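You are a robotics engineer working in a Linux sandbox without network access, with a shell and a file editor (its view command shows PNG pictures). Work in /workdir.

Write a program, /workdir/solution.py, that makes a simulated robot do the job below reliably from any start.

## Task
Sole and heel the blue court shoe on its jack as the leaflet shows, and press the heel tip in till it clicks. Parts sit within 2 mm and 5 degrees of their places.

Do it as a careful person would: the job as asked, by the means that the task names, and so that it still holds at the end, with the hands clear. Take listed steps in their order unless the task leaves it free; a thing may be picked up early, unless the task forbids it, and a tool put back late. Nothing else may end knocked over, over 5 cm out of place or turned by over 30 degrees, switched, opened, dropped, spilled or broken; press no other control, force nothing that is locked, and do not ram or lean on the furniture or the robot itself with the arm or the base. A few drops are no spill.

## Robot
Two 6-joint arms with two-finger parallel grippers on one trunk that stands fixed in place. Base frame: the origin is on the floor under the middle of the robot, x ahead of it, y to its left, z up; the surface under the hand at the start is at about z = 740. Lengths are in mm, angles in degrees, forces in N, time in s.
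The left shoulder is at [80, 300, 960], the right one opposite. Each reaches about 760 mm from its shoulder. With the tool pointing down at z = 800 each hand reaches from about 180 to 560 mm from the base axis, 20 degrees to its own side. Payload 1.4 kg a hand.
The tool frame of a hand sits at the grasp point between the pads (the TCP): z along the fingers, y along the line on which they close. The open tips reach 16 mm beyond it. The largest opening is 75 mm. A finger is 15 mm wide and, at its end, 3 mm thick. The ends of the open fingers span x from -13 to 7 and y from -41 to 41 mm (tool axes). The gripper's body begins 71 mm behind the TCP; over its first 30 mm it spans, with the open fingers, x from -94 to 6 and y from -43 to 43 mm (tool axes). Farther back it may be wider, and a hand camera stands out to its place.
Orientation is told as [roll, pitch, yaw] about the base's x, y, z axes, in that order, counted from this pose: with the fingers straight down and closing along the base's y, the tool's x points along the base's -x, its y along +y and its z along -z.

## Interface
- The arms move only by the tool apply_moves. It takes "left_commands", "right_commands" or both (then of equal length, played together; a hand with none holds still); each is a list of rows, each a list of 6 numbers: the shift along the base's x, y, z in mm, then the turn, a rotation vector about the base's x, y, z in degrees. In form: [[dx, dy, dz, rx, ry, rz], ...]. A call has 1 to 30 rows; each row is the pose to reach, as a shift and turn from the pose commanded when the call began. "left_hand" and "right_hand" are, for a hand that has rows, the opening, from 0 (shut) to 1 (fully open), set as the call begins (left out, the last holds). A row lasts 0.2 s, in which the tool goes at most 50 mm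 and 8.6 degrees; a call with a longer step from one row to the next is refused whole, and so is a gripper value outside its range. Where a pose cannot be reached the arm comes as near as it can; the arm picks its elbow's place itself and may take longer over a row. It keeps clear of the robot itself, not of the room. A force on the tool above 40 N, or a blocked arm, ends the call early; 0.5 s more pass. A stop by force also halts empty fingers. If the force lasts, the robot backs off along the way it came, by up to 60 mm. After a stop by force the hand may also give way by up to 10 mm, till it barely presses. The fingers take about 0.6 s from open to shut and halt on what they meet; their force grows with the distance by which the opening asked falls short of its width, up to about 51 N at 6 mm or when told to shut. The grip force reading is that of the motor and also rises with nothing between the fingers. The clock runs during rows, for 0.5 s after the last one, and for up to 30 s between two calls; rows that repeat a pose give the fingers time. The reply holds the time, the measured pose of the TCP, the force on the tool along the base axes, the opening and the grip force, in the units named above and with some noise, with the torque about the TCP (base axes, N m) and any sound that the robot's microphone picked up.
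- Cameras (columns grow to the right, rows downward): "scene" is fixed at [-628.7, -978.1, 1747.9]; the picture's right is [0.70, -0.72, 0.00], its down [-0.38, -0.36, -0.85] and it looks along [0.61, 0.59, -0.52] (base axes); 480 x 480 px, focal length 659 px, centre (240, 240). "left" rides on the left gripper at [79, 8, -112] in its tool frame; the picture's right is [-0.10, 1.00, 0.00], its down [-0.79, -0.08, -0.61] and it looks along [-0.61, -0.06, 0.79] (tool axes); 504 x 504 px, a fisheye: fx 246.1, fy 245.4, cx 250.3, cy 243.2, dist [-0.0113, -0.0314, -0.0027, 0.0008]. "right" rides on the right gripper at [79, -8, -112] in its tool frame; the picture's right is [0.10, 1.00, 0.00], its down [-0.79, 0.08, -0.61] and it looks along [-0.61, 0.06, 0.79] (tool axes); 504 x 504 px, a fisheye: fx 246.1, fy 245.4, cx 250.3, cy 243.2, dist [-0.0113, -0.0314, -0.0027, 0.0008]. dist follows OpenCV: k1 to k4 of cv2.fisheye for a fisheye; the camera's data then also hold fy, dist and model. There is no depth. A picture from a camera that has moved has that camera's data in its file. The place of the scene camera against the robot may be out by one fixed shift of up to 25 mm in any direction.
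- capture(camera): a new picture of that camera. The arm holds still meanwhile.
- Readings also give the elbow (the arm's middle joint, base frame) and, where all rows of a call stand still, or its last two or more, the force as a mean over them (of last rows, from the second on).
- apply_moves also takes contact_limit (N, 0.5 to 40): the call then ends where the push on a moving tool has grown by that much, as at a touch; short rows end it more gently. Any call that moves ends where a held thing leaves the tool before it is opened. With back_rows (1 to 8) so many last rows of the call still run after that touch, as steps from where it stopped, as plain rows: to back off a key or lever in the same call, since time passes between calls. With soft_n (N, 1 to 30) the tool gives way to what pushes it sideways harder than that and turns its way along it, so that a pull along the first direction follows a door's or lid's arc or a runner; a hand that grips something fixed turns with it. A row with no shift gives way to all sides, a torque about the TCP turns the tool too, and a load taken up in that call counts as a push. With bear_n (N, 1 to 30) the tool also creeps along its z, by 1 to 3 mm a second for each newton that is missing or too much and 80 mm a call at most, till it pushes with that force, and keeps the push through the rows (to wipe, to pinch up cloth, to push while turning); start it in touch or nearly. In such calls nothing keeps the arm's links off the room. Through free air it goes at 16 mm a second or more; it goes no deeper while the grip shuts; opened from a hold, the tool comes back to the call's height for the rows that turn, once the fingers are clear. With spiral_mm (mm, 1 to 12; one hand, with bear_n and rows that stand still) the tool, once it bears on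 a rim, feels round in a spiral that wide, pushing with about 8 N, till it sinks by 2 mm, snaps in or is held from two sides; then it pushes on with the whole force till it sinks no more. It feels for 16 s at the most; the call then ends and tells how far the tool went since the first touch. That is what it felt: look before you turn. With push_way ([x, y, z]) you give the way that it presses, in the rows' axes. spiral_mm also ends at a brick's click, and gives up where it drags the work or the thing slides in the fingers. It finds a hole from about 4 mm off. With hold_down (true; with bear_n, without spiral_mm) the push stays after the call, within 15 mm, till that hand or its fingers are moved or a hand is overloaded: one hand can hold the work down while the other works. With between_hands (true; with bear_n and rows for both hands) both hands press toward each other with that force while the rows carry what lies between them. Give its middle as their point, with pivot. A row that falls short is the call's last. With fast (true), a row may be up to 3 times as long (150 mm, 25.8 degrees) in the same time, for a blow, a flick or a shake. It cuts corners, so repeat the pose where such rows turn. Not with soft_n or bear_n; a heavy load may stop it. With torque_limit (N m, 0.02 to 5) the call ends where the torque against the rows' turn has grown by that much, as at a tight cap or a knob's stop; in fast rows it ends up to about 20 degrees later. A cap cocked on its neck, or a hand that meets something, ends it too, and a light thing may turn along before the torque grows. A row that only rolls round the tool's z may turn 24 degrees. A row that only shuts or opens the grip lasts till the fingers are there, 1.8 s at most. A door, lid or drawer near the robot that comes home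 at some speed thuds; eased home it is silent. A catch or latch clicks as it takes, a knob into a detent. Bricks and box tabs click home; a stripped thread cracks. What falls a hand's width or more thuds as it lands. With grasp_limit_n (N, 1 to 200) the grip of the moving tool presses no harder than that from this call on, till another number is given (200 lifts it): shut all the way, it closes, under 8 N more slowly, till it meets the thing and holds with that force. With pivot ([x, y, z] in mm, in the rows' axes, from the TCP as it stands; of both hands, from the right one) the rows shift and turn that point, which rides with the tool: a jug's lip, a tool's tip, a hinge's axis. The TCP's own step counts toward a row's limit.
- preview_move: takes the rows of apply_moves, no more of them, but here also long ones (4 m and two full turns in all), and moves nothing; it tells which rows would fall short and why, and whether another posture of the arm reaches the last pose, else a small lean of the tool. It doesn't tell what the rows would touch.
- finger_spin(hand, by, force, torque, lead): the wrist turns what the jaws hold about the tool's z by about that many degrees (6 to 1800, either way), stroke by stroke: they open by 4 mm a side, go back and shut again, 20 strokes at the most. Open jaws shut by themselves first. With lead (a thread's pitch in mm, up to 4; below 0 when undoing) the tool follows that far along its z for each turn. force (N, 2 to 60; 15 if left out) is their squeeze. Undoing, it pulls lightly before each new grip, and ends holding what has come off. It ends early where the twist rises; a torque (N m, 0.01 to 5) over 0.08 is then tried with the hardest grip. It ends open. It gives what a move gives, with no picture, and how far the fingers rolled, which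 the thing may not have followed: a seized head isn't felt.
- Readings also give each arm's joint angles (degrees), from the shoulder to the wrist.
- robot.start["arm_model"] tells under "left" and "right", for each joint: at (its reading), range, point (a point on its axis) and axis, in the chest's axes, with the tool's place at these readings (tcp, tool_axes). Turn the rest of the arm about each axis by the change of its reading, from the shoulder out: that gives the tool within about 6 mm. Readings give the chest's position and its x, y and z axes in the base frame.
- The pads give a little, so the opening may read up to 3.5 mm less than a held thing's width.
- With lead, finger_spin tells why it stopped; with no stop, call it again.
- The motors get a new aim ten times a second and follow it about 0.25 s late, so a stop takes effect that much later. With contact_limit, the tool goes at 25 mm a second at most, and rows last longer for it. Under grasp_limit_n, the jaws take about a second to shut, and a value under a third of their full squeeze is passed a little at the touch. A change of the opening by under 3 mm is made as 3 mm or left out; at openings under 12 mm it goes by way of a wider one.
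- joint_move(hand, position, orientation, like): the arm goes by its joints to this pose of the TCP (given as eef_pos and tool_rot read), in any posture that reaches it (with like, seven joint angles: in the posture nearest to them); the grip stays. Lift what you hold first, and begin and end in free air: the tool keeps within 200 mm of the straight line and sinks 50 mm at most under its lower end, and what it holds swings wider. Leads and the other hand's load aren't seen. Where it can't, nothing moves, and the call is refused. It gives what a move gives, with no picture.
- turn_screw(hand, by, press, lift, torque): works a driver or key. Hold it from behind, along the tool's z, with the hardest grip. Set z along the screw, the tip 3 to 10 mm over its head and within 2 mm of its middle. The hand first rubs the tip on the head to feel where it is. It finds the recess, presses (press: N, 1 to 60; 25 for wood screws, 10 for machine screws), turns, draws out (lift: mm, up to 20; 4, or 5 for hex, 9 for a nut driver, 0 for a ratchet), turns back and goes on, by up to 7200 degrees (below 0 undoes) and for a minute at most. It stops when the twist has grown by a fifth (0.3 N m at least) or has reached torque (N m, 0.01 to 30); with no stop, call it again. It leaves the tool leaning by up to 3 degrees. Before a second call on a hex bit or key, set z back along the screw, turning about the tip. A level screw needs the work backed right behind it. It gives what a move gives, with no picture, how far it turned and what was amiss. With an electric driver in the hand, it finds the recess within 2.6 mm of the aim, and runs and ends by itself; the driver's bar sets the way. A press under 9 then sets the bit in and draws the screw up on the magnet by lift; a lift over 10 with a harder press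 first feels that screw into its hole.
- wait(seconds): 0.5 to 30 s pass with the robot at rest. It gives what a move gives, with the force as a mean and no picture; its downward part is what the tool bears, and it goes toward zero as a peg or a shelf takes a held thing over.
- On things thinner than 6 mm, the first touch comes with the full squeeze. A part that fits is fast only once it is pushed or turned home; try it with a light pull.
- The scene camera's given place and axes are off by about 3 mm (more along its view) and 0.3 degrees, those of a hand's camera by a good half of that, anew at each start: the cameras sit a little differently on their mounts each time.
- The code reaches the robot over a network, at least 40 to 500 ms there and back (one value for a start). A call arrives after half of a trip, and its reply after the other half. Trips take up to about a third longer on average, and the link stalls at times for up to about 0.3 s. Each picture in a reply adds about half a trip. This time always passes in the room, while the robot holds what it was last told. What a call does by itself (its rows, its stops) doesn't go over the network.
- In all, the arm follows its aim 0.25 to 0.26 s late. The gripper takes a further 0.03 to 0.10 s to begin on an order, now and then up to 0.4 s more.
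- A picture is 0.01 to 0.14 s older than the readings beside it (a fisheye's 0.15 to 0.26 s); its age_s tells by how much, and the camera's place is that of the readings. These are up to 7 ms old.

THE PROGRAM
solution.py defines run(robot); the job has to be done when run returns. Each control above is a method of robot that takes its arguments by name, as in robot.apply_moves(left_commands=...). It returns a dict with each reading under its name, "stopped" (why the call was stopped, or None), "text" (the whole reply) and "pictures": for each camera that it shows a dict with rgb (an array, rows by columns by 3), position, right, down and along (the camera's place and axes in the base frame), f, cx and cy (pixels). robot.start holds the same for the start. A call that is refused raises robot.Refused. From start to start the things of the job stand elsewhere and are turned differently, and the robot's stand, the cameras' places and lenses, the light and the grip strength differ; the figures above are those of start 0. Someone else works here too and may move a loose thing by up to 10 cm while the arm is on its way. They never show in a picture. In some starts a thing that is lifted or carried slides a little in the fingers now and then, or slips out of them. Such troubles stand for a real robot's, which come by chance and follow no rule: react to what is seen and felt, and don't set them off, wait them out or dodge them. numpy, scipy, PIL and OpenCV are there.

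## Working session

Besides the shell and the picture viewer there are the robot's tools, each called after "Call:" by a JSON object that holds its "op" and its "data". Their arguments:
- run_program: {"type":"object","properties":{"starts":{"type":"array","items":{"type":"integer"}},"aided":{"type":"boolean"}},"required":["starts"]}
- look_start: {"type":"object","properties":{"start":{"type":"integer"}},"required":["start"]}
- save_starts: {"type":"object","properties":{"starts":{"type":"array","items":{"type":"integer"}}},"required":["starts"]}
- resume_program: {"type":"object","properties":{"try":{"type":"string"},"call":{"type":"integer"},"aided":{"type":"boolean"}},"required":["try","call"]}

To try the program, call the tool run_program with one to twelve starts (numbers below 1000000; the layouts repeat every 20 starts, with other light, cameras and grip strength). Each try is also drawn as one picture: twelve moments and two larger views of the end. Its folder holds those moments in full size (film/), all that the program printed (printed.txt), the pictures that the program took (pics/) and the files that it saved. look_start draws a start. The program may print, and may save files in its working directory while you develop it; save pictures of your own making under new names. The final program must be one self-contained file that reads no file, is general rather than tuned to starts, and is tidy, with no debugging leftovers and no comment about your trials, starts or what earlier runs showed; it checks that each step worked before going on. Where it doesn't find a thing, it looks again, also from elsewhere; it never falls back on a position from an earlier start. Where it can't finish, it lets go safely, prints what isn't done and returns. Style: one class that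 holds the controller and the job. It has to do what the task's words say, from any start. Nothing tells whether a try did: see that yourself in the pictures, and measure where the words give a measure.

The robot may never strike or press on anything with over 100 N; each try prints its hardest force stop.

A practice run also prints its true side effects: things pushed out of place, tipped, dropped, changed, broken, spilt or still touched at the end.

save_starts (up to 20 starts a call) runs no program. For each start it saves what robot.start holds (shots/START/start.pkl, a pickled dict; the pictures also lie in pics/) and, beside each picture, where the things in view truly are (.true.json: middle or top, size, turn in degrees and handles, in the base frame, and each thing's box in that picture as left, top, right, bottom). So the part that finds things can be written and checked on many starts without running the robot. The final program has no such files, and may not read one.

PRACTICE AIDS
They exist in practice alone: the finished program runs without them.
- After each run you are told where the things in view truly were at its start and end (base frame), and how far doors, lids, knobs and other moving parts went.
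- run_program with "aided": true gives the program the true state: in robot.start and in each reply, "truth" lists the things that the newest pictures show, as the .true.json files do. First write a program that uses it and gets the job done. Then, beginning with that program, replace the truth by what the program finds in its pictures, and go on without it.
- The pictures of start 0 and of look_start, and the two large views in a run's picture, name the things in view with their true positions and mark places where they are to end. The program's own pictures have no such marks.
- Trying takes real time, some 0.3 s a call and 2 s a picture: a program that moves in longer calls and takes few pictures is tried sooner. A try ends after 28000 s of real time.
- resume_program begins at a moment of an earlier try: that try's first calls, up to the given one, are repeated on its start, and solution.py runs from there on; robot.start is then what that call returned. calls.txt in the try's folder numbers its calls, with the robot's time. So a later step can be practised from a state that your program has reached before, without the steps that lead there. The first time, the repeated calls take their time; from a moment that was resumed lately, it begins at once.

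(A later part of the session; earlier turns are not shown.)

```bash
cd /workdir; ls; ls runs | tail -30; wc -l src/*; grep -E "MISHAP|REPLY|PRESS|PICK|FIT|MOUNT|END" runs/021_start76/trace.txt | cut -c1-260 | tail -70
```

```text
__pycache__
ba2.py
build.py
cam.py
cobbler.py
core.py
dev.py
devmoves.py
devplan.py
devplan2.py
devstate.py
devview.py
ds13.py
ds17.py
exp_arm.py
exp_press.py
explore_lib.py
fake.py
fingerfit.py
harness.py
idtest.py
init_shapes.py
k17.py
kfit.py
kin.py
mkconf.py
mkdet.py
model0.pkl
model1.pkl
mont.py
offfit.py
old_class.py
pics
reest.py
refit.py
replay.py
runs
sfm.py
shapes.py
shots
show.py
solution.py
src
start0
sub.py
svtest.py
tables.py
tr.sh
tracing.py
v
wrapper.py
018_start51
018_start54
018_start55
018_start56
018_start58
019_start61
019_start62
019_start66
019_start67
019_start69
019_start70
019_start71
019_start72
019_start73
019_start76
019_start77
019_start79
020_start0
021_start60
021_start61
021_start62
021_start63
021_start66
021_start67
021_start68
021_start72
021_start75
021_start76
021_start77
021_start79
      0 src/__pycache__
    144 src/a_geometry.py
     69 src/b_a_tables.py
    136 src/b_b_shapes.py
    301 src/c_vision.py
     82 src/d_a_space.py
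     50 src/d_b_grips.py
    248 src/e_a_state.py
    227 src/e_b_motion.py
    139 src/e_c_find.py
    106 src/e_d_plan.py
    276 src/e_e_job.py
   1778 total
34 MOUNT shank clock 68.1 real 174
34 PICK shank left way [0.34 0.00 -0.94] close [0.00 1.00 0.00] at [-23 -0 3] width 24.1
52 FIT shank shoe
86 MOUNT cork clock 140.8 real 352
87 PICK cork left way [0.17 -0.01 -0.98] close [0.05 1.00 0.00] at [-149 1 41] width 58.3
99 FIT cork shoe
123 MOUNT sole clock 195.1 real 459
124 PICK sole left way [0.26 0.03 -0.97] close [-0.04 1.00 0.02] at [-62 -4 19] width 54.6
136 FIT sole shoe
172 MOUNT tread clock 260.8 real 581
173 PICK tread right way [0.17 -0.01 -0.98] close [0.05 1.00 0.00] at [-154 2 50] width 58.1
185 FIT tread shoe
207 MOUNT heel clock 310.4 real 718
215 PICK heel right way [0.54 0.00 -0.84] close [0.00 1.00 0.00] at [-5 0 35] width 35.1
227 FIT heel shoe
257 MOUNT plate clock 393.0 real 910
258 PICK plate right way [0.50 0.00 -0.87] close [0.00 1.00 0.00] at [-5 0 44] width 34.8
272 FIT plate shoe
296 MOUNT tip clock 451.4 real 1053
304 PICK tip right way [-0.42 0.00 -0.91] close [-0.00 -1.00 0.00] at [-9 0 50] width 34.9
316 FIT tip holder
341 PICK tip left way [0.42 0.00 -0.91] close [0.00 1.00 0.00] at [-5 0 50] width 34.9
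342   REPLY ['left hand out of reach, approached as far as the arm can: row 6 (row 6: the arm would meet']
342 MISHAP the left arm was stopped on its way
351 PICK tip right way [0.00 -0.42 0.91] close [-1.00 0.00 0.00] at [-1 -2 42] width 34.8
366 PICK tip left way [0.57 0.00 -0.82] close [0.00 1.00 0.00] at [-5 0 50] width 34.9
385 FIT tip shoe
410 PRESS left
416   REPLY ['stopped in row 3 (left hand): the arm was blocked; the commanded pose is now the measured ']
417 MISHAP the tip has not clicked
426 FIT tip shoe
442 PRESS left
449 MISHAP the tip has not clicked
458 FIT tip shoe
480 PRESS left
487   REPLY ['stopped in row 1 (left hand): the arm was blocked; the commanded pose is now the measured ']
487 MISHAP the tip has not clicked
496 FIT tip holder
498   REPLY ['left hand out of reach, approached as far as the arm can: row 7 (row 7: the arm would meet']
498 MISHAP the left arm was stopped on its way
506 FIT tip shoe
524 PRESS left
525   REPLY ['left hand out of reach, approached as far as the arm can: row 2 (row 2: the arm would meet']
526   REPLY ['left hand out of reach, approached as far as the arm can: row 2 (row 2: the arm would meet']
527   REPLY ['left hand out of reach, approached as far as the arm can: row 1 (row 1: the arm would meet']
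528   REPLY ['left hand out of reach, approached as far as the arm can: row 1 (row 1: the arm would meet']
529   REPLY ['left hand out of reach, approached as far as the arm can: row 1 (row 1: the arm would meet']
530   REPLY ['left hand out of reach, approached as far as the arm can: row 1 (row 1: the arm would meet']
531 MISHAP the tip has not clicked
532   REPLY ['left hand out of reach, approached as far as the arm can: row 1 (row 1: the arm would meet']
540 FIT tip holder
578 MISHAP the tip is not seen where it was
597   REPLY ['stopped in row 9 (left hand): the force on the tool passed its limit at 40 N (the readings']
597 MISHAP the left arm was stopped on its way
606 PICK tip right way [0.50 0.00 -0.87] close [0.00 1.00 0.00] at [-5 0 50] width 34.9
619 FIT tip shoe
665 MISHAP the tip does not go on
674 FIT tip shoe
719 MISHAP the tip does not go on
737 MISHAP the tip is not seen where it was
744 PICK tip right way [-0.09 0.00 1.00] close [0.00 -1.00 0.00] at [-7 -0 44] width 34.9
758 PICK tip left way [-0.00 -0.79 -0.61] close [1.00 -0.00 0.00] at [-1 -2 51] width 34.8
777 FIT tip shoe
881 MISHAP the tip does not go on
888 END clock 1581.4 real 3329wc: src/__pycache__: Is a directory
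```

```bash
cd /workdir; cat src/e_e_job.py
```

```text
    # ------------------------------------------------------------ picking up and putting down

    def close_on(self, name, hand, grip, width, way):
        """Bring the fingers round a part from this side, guided by the hand's camera, and shut them."""
        def goal(back=0):
            return frame(way * back) @ self.pose(name) @ grip

        def miss():
            now, wanted = (carry(T, 13 * Z) for T in (inverse(self.pose(name)) @ self.pose(hand), grip))
            off = now - wanted - Z * (arch(now[0]) - arch(wanted[0])) * (name in BENT)
            return np.abs(off / [2, 2, GRIPS[name][1]]).max()

        self.glide(hand, goal(25), way)
        self.inspect(name)
        self.set_fingers(hand, width + 11)
        self.glide(hand, goal(10), way)
        self.inspect(name)
        for _ in range(3):
            self.settle(hand, goal, miss, way)
            self.inspect(name)
            if miss() < 1.4:
                break
        if miss() > 2.2:
            raise RuntimeError('the fingers do not get round the %s' % name)
        self.set_fingers(hand, 0)
        if abs(self.opening[hand] + 1.5 - width) > 5:
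            self.set_fingers(hand, width + 11)
            raise RuntimeError('the fingers missed the %s' % name)

    def pick(self, name, hand, grip, width):
        """Take a part from where it lies, or from the other hand, and check that it came along."""
        giver, T = self.holder_of.get(name), self.pose(name) @ grip
        way = -T[:3, 2] if giver else rise(T)
        self.attempts.append((hand, T))
        self.travel(hand, frame(way * 45) @ T, 75)
        self.inspect(name)
        if np.linalg.norm(rotation_vector(inverse(T) @ self.pose(name) @ grip)) > 12:
            raise RuntimeError('the %s lies otherwise than it seemed' % name)
        try:
            self.close_on(name, hand, grip, width, way)
        except RuntimeError:
            self.back_off(hand, way * 45)
            raise
        self.hand_over(name, hand)
        self.width = self.opening[hand]
        self.loosen(name, [1.5, 1.5, .5], [1.5, 1.5, 3])
        self.expect(name, inverse(grip), [99, .7, 99], [99, 99, 3], hand)
        if giver:
            self.set_fingers(giver, self.opening[giver] + 12)
            self.back_off(giver, -50 * self.pose(giver)[:3, 2])
        else:
            self.back_off(hand, way * 35)
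        self.inspect(name)

    def fetch(self, name):
        hand, k = self.choose_pick(name)
        grip, width = HOLDS[name].poses[k], HOLDS[name].widths[k]
        floor, _ = self.finger_gaps(name, self.pose(name), Record(poses=grip, widths=width))
        self.park(OTHER[hand])
        self.pick(name, hand, frame(self.pose(name)[2, :3] * max(0, -floor - .3)) @ grip, width)

    def release(self, name):
        hand = self.holder_of[name]
        self.hand_over(name, None)
        self.set_fingers(hand, self.opening[hand] + 11)
        self.loosen(name, [1, 1, 4], 2.5)
        self.back_off(hand, 35 * Z)

    def set_down(self, name, pose):
        hand = self.holder_of[name]
        self.travel(hand, frame(40 * Z) @ pose @ inverse(self.poses[name]))
        for lift in (20, 7):
            self.inspect(name)
            self.glide(hand, frame(lift * Z) @ pose @ inverse(self.poses[name]))
        self.slide(hand, frame(-3 * Z) @ pose @ inverse(self.poses[name]), 3)
        self.release(name)
        self.inspect(name)
        self.rest_level(name)

    def pass_on(self, name):
        """Take the held part a step further: to the shoe, else to a stop, else to the other hand."""
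        hand, grips, targets = self.holder_of[name], HOLDS[name], self.targets(name)
        held = Record(poses=inverse(self.poses[name])[None], widths=np.array([self.width + 1.5]))
        costs = self.onward(hand, name, held, targets, 2)[:, 0]
        self.park(OTHER[hand])
        if np.isfinite(costs.min()):
            target = targets[costs.argmin()]
            self.detours.append(target.base)
            return self.fit(name, target.base, target.seat) if target.base else self.set_down(name, target.pose)
        later = self.onward(OTHER[hand], name, grips, targets).min(0)
        cost, pose, k = self.meeting(name, hand, held.poses[0], held.widths[0], later)
        if np.isinf(cost):
            return self.put_aside(name)
        self.travel(hand, pose @ held.poses[0])
        self.inspect(name)
        return self.pick(name, OTHER[hand], grips.poses[k], grips.widths[k])

    def put_aside(self, name):
        """Lay a held part on a free spot of the board or the bench, whichever way up it is held."""
        hand, draw, n = self.holder_of[name], self.random.uniform, 4000
        T = turn(Z, draw(-90, 90, n)) @ turn(Y, draw(-50, 20, n)) @ DOWN
        points = carry(T @ self.poses[name], MESH[name].points[::9])
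        spots = carry(self.pose('shoe'), np.c_[draw(-170, -20, n), draw(160, 290, n) * SIDE[hand], np.zeros(n)]) * [1, 1, 0]
        T[:, :3, 3] = spots - points.mean(1) * [1, 1, 0] + np.outer(TABLE + 22 - points[..., 2].min(1), Z)
        q = arm_joints(hand, T)
        i = np.flatnonzero(self.room(hand, q) > 4)[:600]
        self.travel(hand, frame(25 * Z) @ T[i[(self.clearance(hand, q[i]) - tilt(T[i] @ self.poses[name]) / 30).argmax()]])
        self.back_off(hand, -Z * self.distance(carry(self.pose(name), MESH[name].points), BOXES).min())
        self.release(name)
        raise RuntimeError('the %s had to be laid aside' % name)

    # ------------------------------------------------------------ fitting

    def offsets(self, name, base='shoe', seat=np.eye(4)):
        """Where a part's guide points lie against their places."""
        points = guide_points(name)
        return carry(inverse(self.pose(base)) @ self.pose(name), points) - carry(seat, points)

    def in_place(self, name):
        off, angle = self.offsets(name), np.linalg.norm(rotation_vector(inverse(self.pose('shoe')) @ self.pose(name)))
        return np.linalg.norm(off[:, :2], axis=1).max() < 1.7 and -2.5 < off[:, 2].max() < 1.9 and angle < 4

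    def overhang(self, name):
        """How far the fingertips stand out under the part that they hold."""
        tips = carry(inverse(self.poses[name]), finger_points(self.width))
        return FACES[name][0] - (tips[:, 2] - arch(tips[:, 0])).min()

    def thread(self, name, lift, goal, offsets):
        """Line a held part up just above the post, pins or hole that it meets at this lift, and lower it on."""
        def miss():
            off = offsets() - hover
            return max(np.linalg.norm(off[:, :2], axis=1).max() / .6, abs(off[:, 2].mean()) / 1.6)

        hand = self.holder_of[name]
        for attempt in range(5):
            hover = carry(turn(Z, 120 * attempt), [.8 * (attempt > 1), 0, lift + 2.5])
            for _ in range(3):
                self.settle(hand, lambda: goal(hover), miss)
                self.inspect(name)
                if miss() < 1.4:
                    break
            if miss() > 4:
                break
            for depth in (8, 15):
                if (name, depth) == ('tip', 15):
                    self.push(hand, (5, 10))
                else:
                    self.slide(hand, goal(hover - depth * Z), 2.5)
                self.loosen(name, .3, 1)
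                self.inspect(name)
                if offsets()[:, 2].max() < max(lift - min(3, lift / 3), self.overhang(name) + 1):
                    return
            self.back_off(hand, 9 * Z)
            self.inspect(name)
        raise RuntimeError('the %s does not go on' % name)

    def fit(self, name, base, seat):
        """Thread the held part on the shoe (or the tip into its holder) and let go of it on its seat."""
        def goal(shift):
            return self.pose(base) @ frame(shift) @ seat @ inverse(self.poses[name])

        def offsets():
            return self.offsets(name, base, seat)

        hand, lifts = self.holder_of[name], GUIDES[name][1]
        self.attempts.append((hand, goal(0 * Z)))
        self.travel(hand, goal((lifts[0] + 25) * Z))
        if self.look(hand, name):
            self.glide(hand, goal((lifts[0] + 14) * Z))
        self.watch(name, base, [goal(0 * Z), goal(max(45, lifts[0] + 25) * Z)])
        self.inspect(name)
        for lift in lifts:
            self.slide(hand, goal((lift + 7) * Z))
            self.inspect(name)
            self.thread(name, lift, goal, offsets)
        if (name, base) == ('tip', 'shoe'):
            self.press(hand)
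        else:
            for depth in (2, 5, 10):
                self.slide(hand, goal(-depth * Z), 4)
                self.inspect(name)
                if offsets()[:, 2].max() < max(2.5, self.overhang(name) + 3.5):
                    break
            if base == 'holder' and offsets()[:, 2].max() > 5:
                raise RuntimeError('the tip does not sit in its holder')
        self.release(name)
        self.expect(name, seat, [1, 1, 2], [2, 2, 5], base)
        self.inspect(name)
        if base == 'shoe' and not self.in_place(name):
            raise RuntimeError('the %s does not seem to sit right' % name)

    def push(self, hand, forces):
        """Push down with each of these forces in turn, or till it clicks; a leaning hand pushes a little forward, too."""
        q = self.q[hand]
        T, points, axes = arm_chain(hand, q)
        reach = carry(T, 13 * Z) - points
        way = -Z + unit(reach[4] * [1, 1, 0]) * np.clip(np.linalg.norm(reach[4, :2]) / 230 - .3, 0, .22)
        give = np.cross(axes, reach) @ way / STIFFNESS
        for force in forces:
            if not self.clicked:
                self.send(hand, [q + give * force] * 3)

    def press(self, hand):
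        """Press the held tip home and ease off again."""
        self.push(hand, (12, 16, 20, 24, 28, 32))
        self.send(hand, np.linspace(self.aim[hand], self.q[hand], 5)[1:])
        self.loosen('tip', 1, 4)
        if not self.clicked:
            raise RuntimeError('the tip has not clicked')

    # ------------------------------------------------------------ the job

    def retreat(self):
        """Lift any hand that is close to something."""
        for hand in SIDE:
            if self.free_space(*self.arm(hand)) < 15:
                self.back_off(hand, 45 * Z)

    def advance(self, name):
        """Do what a part needs next. Tells whether it needed nothing more."""
        if name in self.holder_of:
            self.pass_on(name)
        elif self.in_place(name) and (self.clicked or name != 'tip'):
            return True
        elif self.clicked:
            raise RuntimeError('the tip has clicked but is not seen in its place')
        else:
            self.fetch(name)
        return False

    def mount(self, name):
        """Get a part to its place, starting afresh after each mishap. Tells whether it is there."""
        sure, self.attempts, self.detours = name in self.homes and name != 'tip', [], []
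        for _ in range(20):
            if self.reply['clock'] > PATIENCE:
                break
            try:
                if not sure:
                    self.retreat()
                    if name in self.holder_of:
                        self.find_in_hand(name)
                    elif not self.find(name):
                        print('The %s is nowhere to be seen.' % name)
                        return False
                sure = True
                if self.advance(name):
                    self.expect(name, np.eye(4), .5, .5, 'shoe')
                    self.done.append(name)
                    return True
            except (RuntimeError, self.robot.Refused) as mishap:
                print('Trying again: %s.' % mishap)
                sure = False
        return False

    def clear_hands(self):
        """Lay down what is still held and take both hands away from the work."""
        for step in [self.retreat] + [partial(self.put_aside, name) for name in self.holder_of] + [partial(self.park, hand) for hand in SIDE] * 2:
            try:
                step()
            except (RuntimeError, self.robot.Refused) as mishap:
                print('While clearing away: %s.' % mishap)

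    def work(self):
        try:
            self.survey()
            all(self.mount(name) for name in PARTS)
        except (RuntimeError, self.robot.Refused) as mishap:
            print('Stopping: %s.' % mishap)
        self.clear_hands()
        left = [name for name in PARTS if name not in self.done]
        print('Not done: %s.' % ', '.join(left) if left else 'The shoe is soled and heeled, and the tip has clicked home.')


def run(robot):
    Cobbler(robot).work()
```

```bash
cd /workdir; cat src/e_b_motion.py src/d_a_space.py
```

```text
    # ------------------------------------------------------------ keeping clear

    def obstacles(self):
        return {**self.fixtures, **{name: T for name, T in self.poses.items() if name not in self.holder_of}}

    def distance(self, points, names):
        return np.min([box_distance(name, T, points) for name, T in self.obstacles().items() if name in names], 0)

    def riding(self, hand):
        """Balls that ride on the tool: gripper, camera, fingers and what is held."""
        held = [carry(self.poses[name], MESH[name].points[::12]) for name, holder in self.holder_of.items() if holder == hand]
        points = np.vstack([finger_points(self.opening[hand])] + held)
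        return np.vstack([hand_balls(hand), np.c_[points, np.zeros(len(points))]])

    def arm(self, hand, T=None):
        """The balls that fill an arm as it stands, or as it would stand at a tool pose."""
        return arm_balls(hand, arm_joints(hand, self.pose(hand) if T is None else T), self.riding(hand))

    def free_space(self, centres, radii):
        """The least distance between an arm's balls and the things."""
        return (self.distance(centres, BOXES) - radii).min(-1)

    def clearance(self, hand, q):
        """The least distance between the arm and anything else, for each row of true joint angles."""
        balls = arm_balls(hand, q, self.riding(hand))
        return np.minimum(self.free_space(*balls), arm_gap(balls, self.arm(OTHER[hand])) - 8)

    def room(self, hand, q):
        """Degrees left to the nearest joint limit, for true joint angles."""
        return np.minimum(joint_room(q) + 1, joint_room(q + self.q[hand] - self.true_joints(hand)))

    def route(self, hand, goal):
        """Corners of a path in true joint angles that keeps clear of everything, or None."""
        ends = np.array([self.true_joints(hand), goal])
        tight = self.clearance(hand, ends) - 3

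        def free(a, b):
            path = np.linspace(a, b, 22)
            need = (tight + 35 * np.linalg.norm(path[..., None, :] - ends, axis=-1)).min(-1)
            return (self.clearance(hand, path) > np.minimum(need, 22)).all(0)

        def length(*corners):
            return sum(np.linalg.norm(b - a, axis=-1) for a, b in zip(corners, corners[1:]))

        if free(*ends):
            return [goal]
        lifted = arm_joints(hand, frame(np.outer([40, 80, 130], Z))[:, None] @ arm_chain(hand, ends)[0]).reshape(-1, 6)
        for scatter in (.15, .3, .45, .6):
            via = ends[0] + (goal - ends[0]) * self.random.uniform(0, 1, (300, 1))
            via = np.r_[lifted, via + scatter * (self.random.normal(size=(300, 6)) * [.6, 1, 1, 1, 1, 1] - [0, 1, 0, 0, 0, 0])]
            via = via[(self.room(hand, via) > 2) & (self.clearance(hand, via) > 25)]
            via = via[np.argsort(length(ends[0], via, goal))[:45]]
            if len(via):
                first, last = (free(end + 0 * via, via) for end in ends)
                if (first & last).any():
                    return [via[first & last][0], goal]
                for a, b in sorted(product(via[first], via[last]), key=lambda ab: length(ends[0], *ab, goal))[:40]:
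                    if free(a, b):
                        return [a, b, goal]
        return None

    # ------------------------------------------------------------ moving

    def readings_for(self, hand, T):
        """The joint readings at which the tool truly has this pose."""
        error, _, base = self.errors(hand, arm_joints(hand, T))
        return arm_joints(hand, inverse(base) @ T) - error

    def send(self, hand, aims, opening=None):
        """Command the arm through these joint angles, with more rows where a step is too long. Tells whether all ran."""
        corners, aims = [self.aim[hand]] + list(np.clip(aims, JOINT_LOW - JOINT_SPARE, JOINT_HIGH + JOINT_SPARE)), []
        for a, b in zip(corners, corners[1:]):
            T = arm_chain(hand, np.linspace(a, b, 9))[0]
            steps = max(np.linalg.norm(np.diff(T[:, :3, 3], axis=0), axis=1).max() / 40,
                        np.linalg.norm(rotation_vector(T[1:] @ inverse(T[:-1])), axis=1).max() / 7.5)
            aims += list(np.linspace(a, b, int(8 * steps) + 2)[1:])
        fingers = {} if opening is None else {hand + '_hand': float(np.clip(opening / 75, 0, 1))}
        for i in range(0, len(aims), 30):
            before, T = arm_chain(hand, self.aim[hand])[0], arm_chain(hand, np.array(aims[i:i + 30]))[0]
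            rows = np.c_[T[:, :3, 3] - before[:3, 3], rotation_vector(T @ inverse(before))].tolist()
            reply = self.robot.apply_moves(**{hand + '_commands': rows}, **fingers)
            self.aim[hand] = aims[i:i + 30][-1]
            self.note(reply)
            halted = reply['stopped'] or 'out of reach' in reply['text']
            if halted:
                self.aim[hand], self.trust[hand] = self.q[hand], 0
                self.adrift.add(hand)
                break
        self.check_grip()
        return not halted

    def anchor(self, hand):
        """After a stop the commanded pose is not known exactly; make it the one that is read."""
        position, orientation, like = (self.reply[hand + key] for key in ('_eef_pos', '_tool_rot', '_joint angles'))
        with suppress(self.robot.Refused):
            reply = self.robot.joint_move(hand=hand, position=position, orientation=orientation, like=like)
            self.aim[hand] = self.q[hand]
            self.adrift.discard(hand)
            self.note(reply)

    def check_grip(self):
        for name, hand in list(self.holder_of.items()):
            if self.opening[hand] < self.width - 7:
                self.hand_over(name, None)
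                raise RuntimeError('the %s has left the fingers' % name)

    def set_fingers(self, hand, opening):
        self.send(hand, [self.aim[hand]] * 2, opening)

    def try_travel(self, hand, goal, opening=None):
        """Go to a tool pose by a free way. Tells whether there was one."""
        if hand in self.adrift and self.free_space(*self.arm(hand)) > 10:
            self.anchor(hand)
        corners = self.route(hand, arm_joints(hand, goal))
        if corners is None:
            return False
        self.bias[hand], self.trust[hand] = np.zeros(6), 0
        if not self.send(hand, np.repeat([self.readings_for(hand, arm_chain(hand, q)[0]) for q in corners], 2, 0), opening):
            raise RuntimeError('the %s arm was stopped on its way' % hand)
        return True

    def travel(self, hand, goal, opening=None):
        if not self.try_travel(hand, goal, opening):
            raise RuntimeError('the %s hand finds no free way' % hand)

    def park(self, hand):
        goal = frame([340, 300 * SIDE[hand], 970]) @ turn(Y, -20) @ DOWN
        if np.linalg.norm(self.pose(hand)[:3, 3] - goal[:3, 3]) > 30:
            self.try_travel(hand, goal, None if hand in self.holder_of.values() else 75)

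    def slide(self, hand, goal, step=6):
        """Go straight to a nearby pose, with each joint's aim ahead of it by what its friction takes."""
        start = self.pose(hand)
        twist = twist_of(inverse(start) @ goal)
        shares = np.linspace(0, 1, int(np.linalg.norm(twist[:3]) / step) + 2)[1:-1]
        path = [self.readings_for(hand, T) for T in [start @ screw(twist * share) for share in shares] + [goal]]
        lead = DRAG * np.clip((path[-1] - self.q[hand]) / (.15 * DEG), -1, 1) + self.bias[hand] * (goal[2, 3] < start[2, 3])
        self.send(hand, [q + lead for q in path + path[-1:]])

    def back_off(self, hand, way):
        self.slide(hand, frame(way) @ self.pose(hand), 8)

    def glide(self, hand, goal, way=Z):
        """Hop back and come in on a pose so that every joint arrives moving, and learn by how much it misses."""
        q, top = (self.readings_for(hand, frame(way * lift) @ goal) for lift in (0, 8))
        side = np.where(np.abs(top - q) > .25 * DEG, np.sign(top - q), -1)
        top = q + side * np.maximum(np.abs(top - q), .25 * DEG)
        aims = [top + side * FRICTION * 1.2] * 2 + [q + (top - q) * share - side * DRAG for share in (.8, .6, .4, .2, 0, 0, 0)]
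        if not self.send(hand, np.array(aims) + self.bias[hand]):
            raise RuntimeError('the %s hand does not get there' % hand)
        self.trust[hand] += 1
        self.bias[hand] = np.clip(self.bias[hand] + (q - self.q[hand]) / min(self.trust[hand] + .5, 3.5), -2 * DEG, 2 * DEG)

    def settle(self, hand, goal, miss, way=Z):
        """Glide to the pose that goal() gives till miss() is under 1, asking a little less each time."""
        for k in range(10):
            self.glide(hand, goal(), way)
            if miss() < 1 + .06 * k:
                break

    # ------------------------------------------------------------ looking

    def look(self, hand, loose=None):
        """Take a picture and update all that is near. Tells whether the loose thing, which may have moved, was seen."""
        view, seen = prepare(self.robot.capture(camera=hand)['pictures'][hand]), False
        self.stage(view, hand)
        for name in sorted(self.poses, key=lambda name: (name == loose, name != 'shoe', -len(MESH[name].points))):
            if name == loose or np.linalg.norm(self.middle(name) - view.pose[:3, 3]) < 320:
                self.loosen(name, .03, .02)
                seen = self.observe(view, hand, name, name == loose).good and name == loose
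        self.views = self.views[-5:] + [view]
        return seen

    def inspect(self, name, hands=SIDE):
        """Look at a part with the cameras that are near it; one of them has to see it."""
        near = [hand for hand in hands if np.linalg.norm(self.pose(hand)[:3, 3] - self.middle(name)) < 230]
        if not any([self.look(hand, name) for hand in near]):
            raise RuntimeError('the %s is not seen where it was' % name)

    def viewpoints(self, hand, target, way, distance, count=1):
        """Tool poses from which the hand's camera sees the target along about this way, the best first."""
        n, draw = 10000, self.random.uniform
        T = turn(Z, draw(-120, 120, n)) @ turn(Y, draw(-70, 35, n)) @ turn(X, draw(-35, 35, n)) @ DOWN
        up, aside, far = draw(-.05, .6, n), draw(-.4, .4, n), distance * draw(.8, 1.9, n)
        ray = (T[:, :3, :3] @ unit(np.c_[-np.tan(up), aside, np.ones(n)])[..., None])[..., 0]
        T[:, :3, 3] = target - ray * far[:, None] - carry(T, CAMERA[hand][:3, 3])
        q = arm_joints(hand, T)
        cost = ((np.arccos(np.clip(ray @ unit(np.asarray(way, float)), -1, 1)) / (14 * DEG)) ** 2 + (5 * np.log(far / distance)) ** 2
                + ((up - .22) / .3) ** 2 + (aside / .3) ** 2 + np.abs(q - self.q[hand]).sum(1) * .5)
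        order, good = np.argsort(cost), []
        order = order[self.room(hand, q[order]) > 3]
        for batch in np.array_split(order, len(order) // 150 + 1):
            sight = target - ray[batch, None] * np.linspace(40, far[batch] - 20, 8).T[..., None]
            free = (ball_distance(sight, *self.arm(OTHER[hand])) > 5) & (self.distance(sight, ('shoe', 'leaflet')) > 2)
            good += list(T[batch[free.all(1) & (self.clearance(hand, q[batch]) > 24)]]) if len(batch) else []
            if len(good) >= count:
                break
        return good[:count]

    def view(self, hand, target, way, distance):
        """Look at a point from about this way. Tells whether the hand could get there."""
        reached = any(self.try_travel(hand, T, 75) for T in self.viewpoints(hand, np.asarray(target, float), way, distance, 3))
        if reached:
            self.look(hand)
        return reached

    def information(self, hand, T, name):
        """What a picture from this tool pose would tell about a thing's twist."""
        self.stage(self.lens, hand, T)
        edge = outline(self.lens, name, MESH[name], self.pose(name))
        A = (edge.normals[:, None] @ edge.slope)[:, 0]
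        return A.T @ (A * edge.weight[:, None])

    def watch(self, name, base, sweep):
        """Bring the free hand's camera to where it best sees a held part meet its base, clear of the other's sweep."""
        holder = self.holder_of[name]
        hand, things = OTHER[holder], (name, base)
        known = [self.information(holder, self.pose(holder), thing) + np.linalg.inv(doubt_about(thing, np.eye(4), 1, 1))
                 for thing in things]
        poses = [T for ahead, down in ((0, .4), (.5, .5), (0, 1), (.7, 1.2), (-.4, .7), (1, .3))
                 for T in self.viewpoints(hand, self.middle(name), [ahead, -SIDE[hand], -down], 130 + size_of(name) / 4, 2)
                 if all(arm_gap(self.arm(hand, T), self.arm(holder, pose)) > 28 for pose in sweep)]
        slopes = np.vstack([np.c_[np.eye(3), -skew(p)] for p in guide_points(name)])
        poses.sort(key=lambda T: sum(np.trace(slopes @ np.linalg.solve(before + self.information(hand, T, thing), slopes.T))
                                     for before, thing in zip(known, things)))
        return any(self.try_travel(hand, T, 75) for T in poses[:4])


# ---------------------------------------------------------------- room taken up by the things and the hands

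TABLE = 740
SEAT_HEIGHT = 844
BOXES = {  # x, y and z ranges in each thing's frame; for BENT things z counts from the arch
    'shoe': [(-214, -95, -43, 46, -45, 2.5), (-95, 28, -33, 31, -120, 2.5), (-205, -95, -26, 26, -150, 0),
             (-7, 7, -5, 5, 0, 42), (-185, -93, -6, 6, 0, 11)],
    'shank': [(-118, 13, -13, 12, 0, 2.5)],
    'cork': [(-198, -128, -27, 31, 39.5, 42)],
    'sole': [(-211, -95, -40, 43, 2.5, 6.5), (-95, 27, -32, 29, 2.5, 6.5)],
    'tread': [(-203, -130, -28, 32, 46, 49.5)],
    'heel': [(-30, 26, -28, 28, 6.5, 14), (-26, 22, -23, 23, 14, 24), (-22, 18, -19, 19, 24, 38.3)],
    'plate': [(-18, 17, -17.5, 17.5, 38.3, 41.3)],
    'tip': [(-18, 17, -17.5, 17.5, 41.8, 49.6), (-2, 2, -2, 2, 30, 42)],
    'holder': [(-11, 11, -11, 11, 25.8, 41.8)],
    'board': [(-120, 120, -78, 78, -20, 0), (-95, -41, 22, 58, 0, 10), (35, 89, 22, 58, 0, 10), (-15, 13, -59, -37, 0, 10)],
    'rest': [(-120, 120, -70, 70, -20, 0), (-110, -5, -70, 70, 0, 48)],
    'leaflet': [(0, 150, -235, 235, -50, 315), (12, 150, -700, 700, -50, 315)],
    'trunk': [(-200, 180, -480, 480, 790, 856), (-200, 125, -480, 480, 0, 1020)],
    'bench': [(-900, 900, -900, 900, -99, 0), (-400, 400, 340, 900, 0, 45), (-400, 400, -900, -430, 0, 35),
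              (320, 900, -900, 900, 0, 900)],
    'anything': [(-220, 220, -380, 380, -200, 0)]}
BENT = ('shoe', 'shank', 'sole')
FLOORS = ('bench', 'board', 'rest')
REACH = 16.1  # of the fingertips beyond the TCP
CAMERA = {hand: frame([79, 7.65 * s, -112.3], np.array([[-.0975 * s, .9952, 0], [-.7872, -.0771 * s, -.6118],
                                                        [-.6089, -.0597 * s, .791]]).T) for hand, s in SIDE.items()}


def box_distance(name, T, points):
    p = carry(inverse(T), points.reshape(-1, 3))
    if name in BENT:
        p[:, 2] -= arch(p[:, 0])
    nearest = np.full(len(p), np.inf)
    for box in np.reshape(BOXES[name], (-1, 3, 2)):
        d = np.maximum(box[:, 0] - p, p - box[:, 1])
        nearest = np.minimum(nearest, np.linalg.norm(np.maximum(d, 0), axis=1) + np.minimum(d.max(1), 0))
    return nearest.reshape(points.shape[:-1])


def finger_points(opening, count=3):
    """Points along the edges of both fingers, for one opening or many."""
    rings = np.concatenate([finger_rings(0, side) for side in (1, -1)], 1)
    rings[2, :, 2] = REACH
    edges = np.r_[np.linspace(rings[0], rings[1], count)[:-1], np.linspace(rings[1], rings[2], count)]
    return (edges + np.multiply.outer(opening, np.repeat([Y, -Y], 4, 0) / 2)[..., None, :, :]).reshape(np.shape(opening) + (-1, 3))


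def finger_distance(points, opening):
    """About how far points in the tool's frame lie from its fingers."""
    x, y, z = np.moveaxis(points, -1, 0)
    far, thick = (np.interp(z, FINGER[:, 0], FINGER[:, k]) for k in (2, 4))
    return np.max([z - REACH, x - 7, (far - x) * .75, opening / 2 - np.abs(y), np.abs(y) - opening / 2 - thick], 0)


def hand_balls(hand):
    body = [(x, y, -82, 17) for x in (-82, -44, -6) for y in (-31, 0, 31)]
    camera = [(*corner, 1) for corner in carry(CAMERA[hand], list(product((-10, 10), (-10, 10), (-21, -1))))]
    return np.array(body + camera + [(-44, 0, -120, 38), (86, 8.5 * SIDE[hand], -121.5, 11), (20, 0, -121, 9), (50, 0, -121, 9)])


def arm_balls(hand, q, riding):
    """Balls (centres, radii) that fill the arm at joint angles q, with those that ride on the tool."""
    T, points, axes = arm_chain(hand, q)
    (elbow, wrist, knuckle), (across, _, inward) = np.moveaxis(points, -2, 0)[2:5], np.moveaxis(axes, -2, 0)[2:5]
    hump = elbow + 55 * np.cross(unit(wrist - elbow), across)
    forearm = [hump + t * (wrist - hump) for t in (.05, .3, .55, .8, 1)]
    motor = [knuckle + t * (wrist - knuckle) - 58 * inward for t in (.05, .5)]
    centres = np.concatenate([carry(T, riding[:, :3]), np.stack([elbow, *forearm, knuckle, *motor], -2)], -2)
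    return centres, np.r_[riding[:, 3], 50, 48, 42, 42, 44, 45, 40, 42, 42]


def ball_distance(points, centres, radii):
    squares = (points ** 2).sum(-1)[..., None] - 2 * points @ centres.T + (centres ** 2).sum(-1)
    return (np.sqrt(np.maximum(squares, 0)) - radii).min(-1)


def arm_gap(first, second):
    """The distance between two arms, each given by its balls."""
    return (ball_distance(first[0], *second) - first[1]).min(-1)
```

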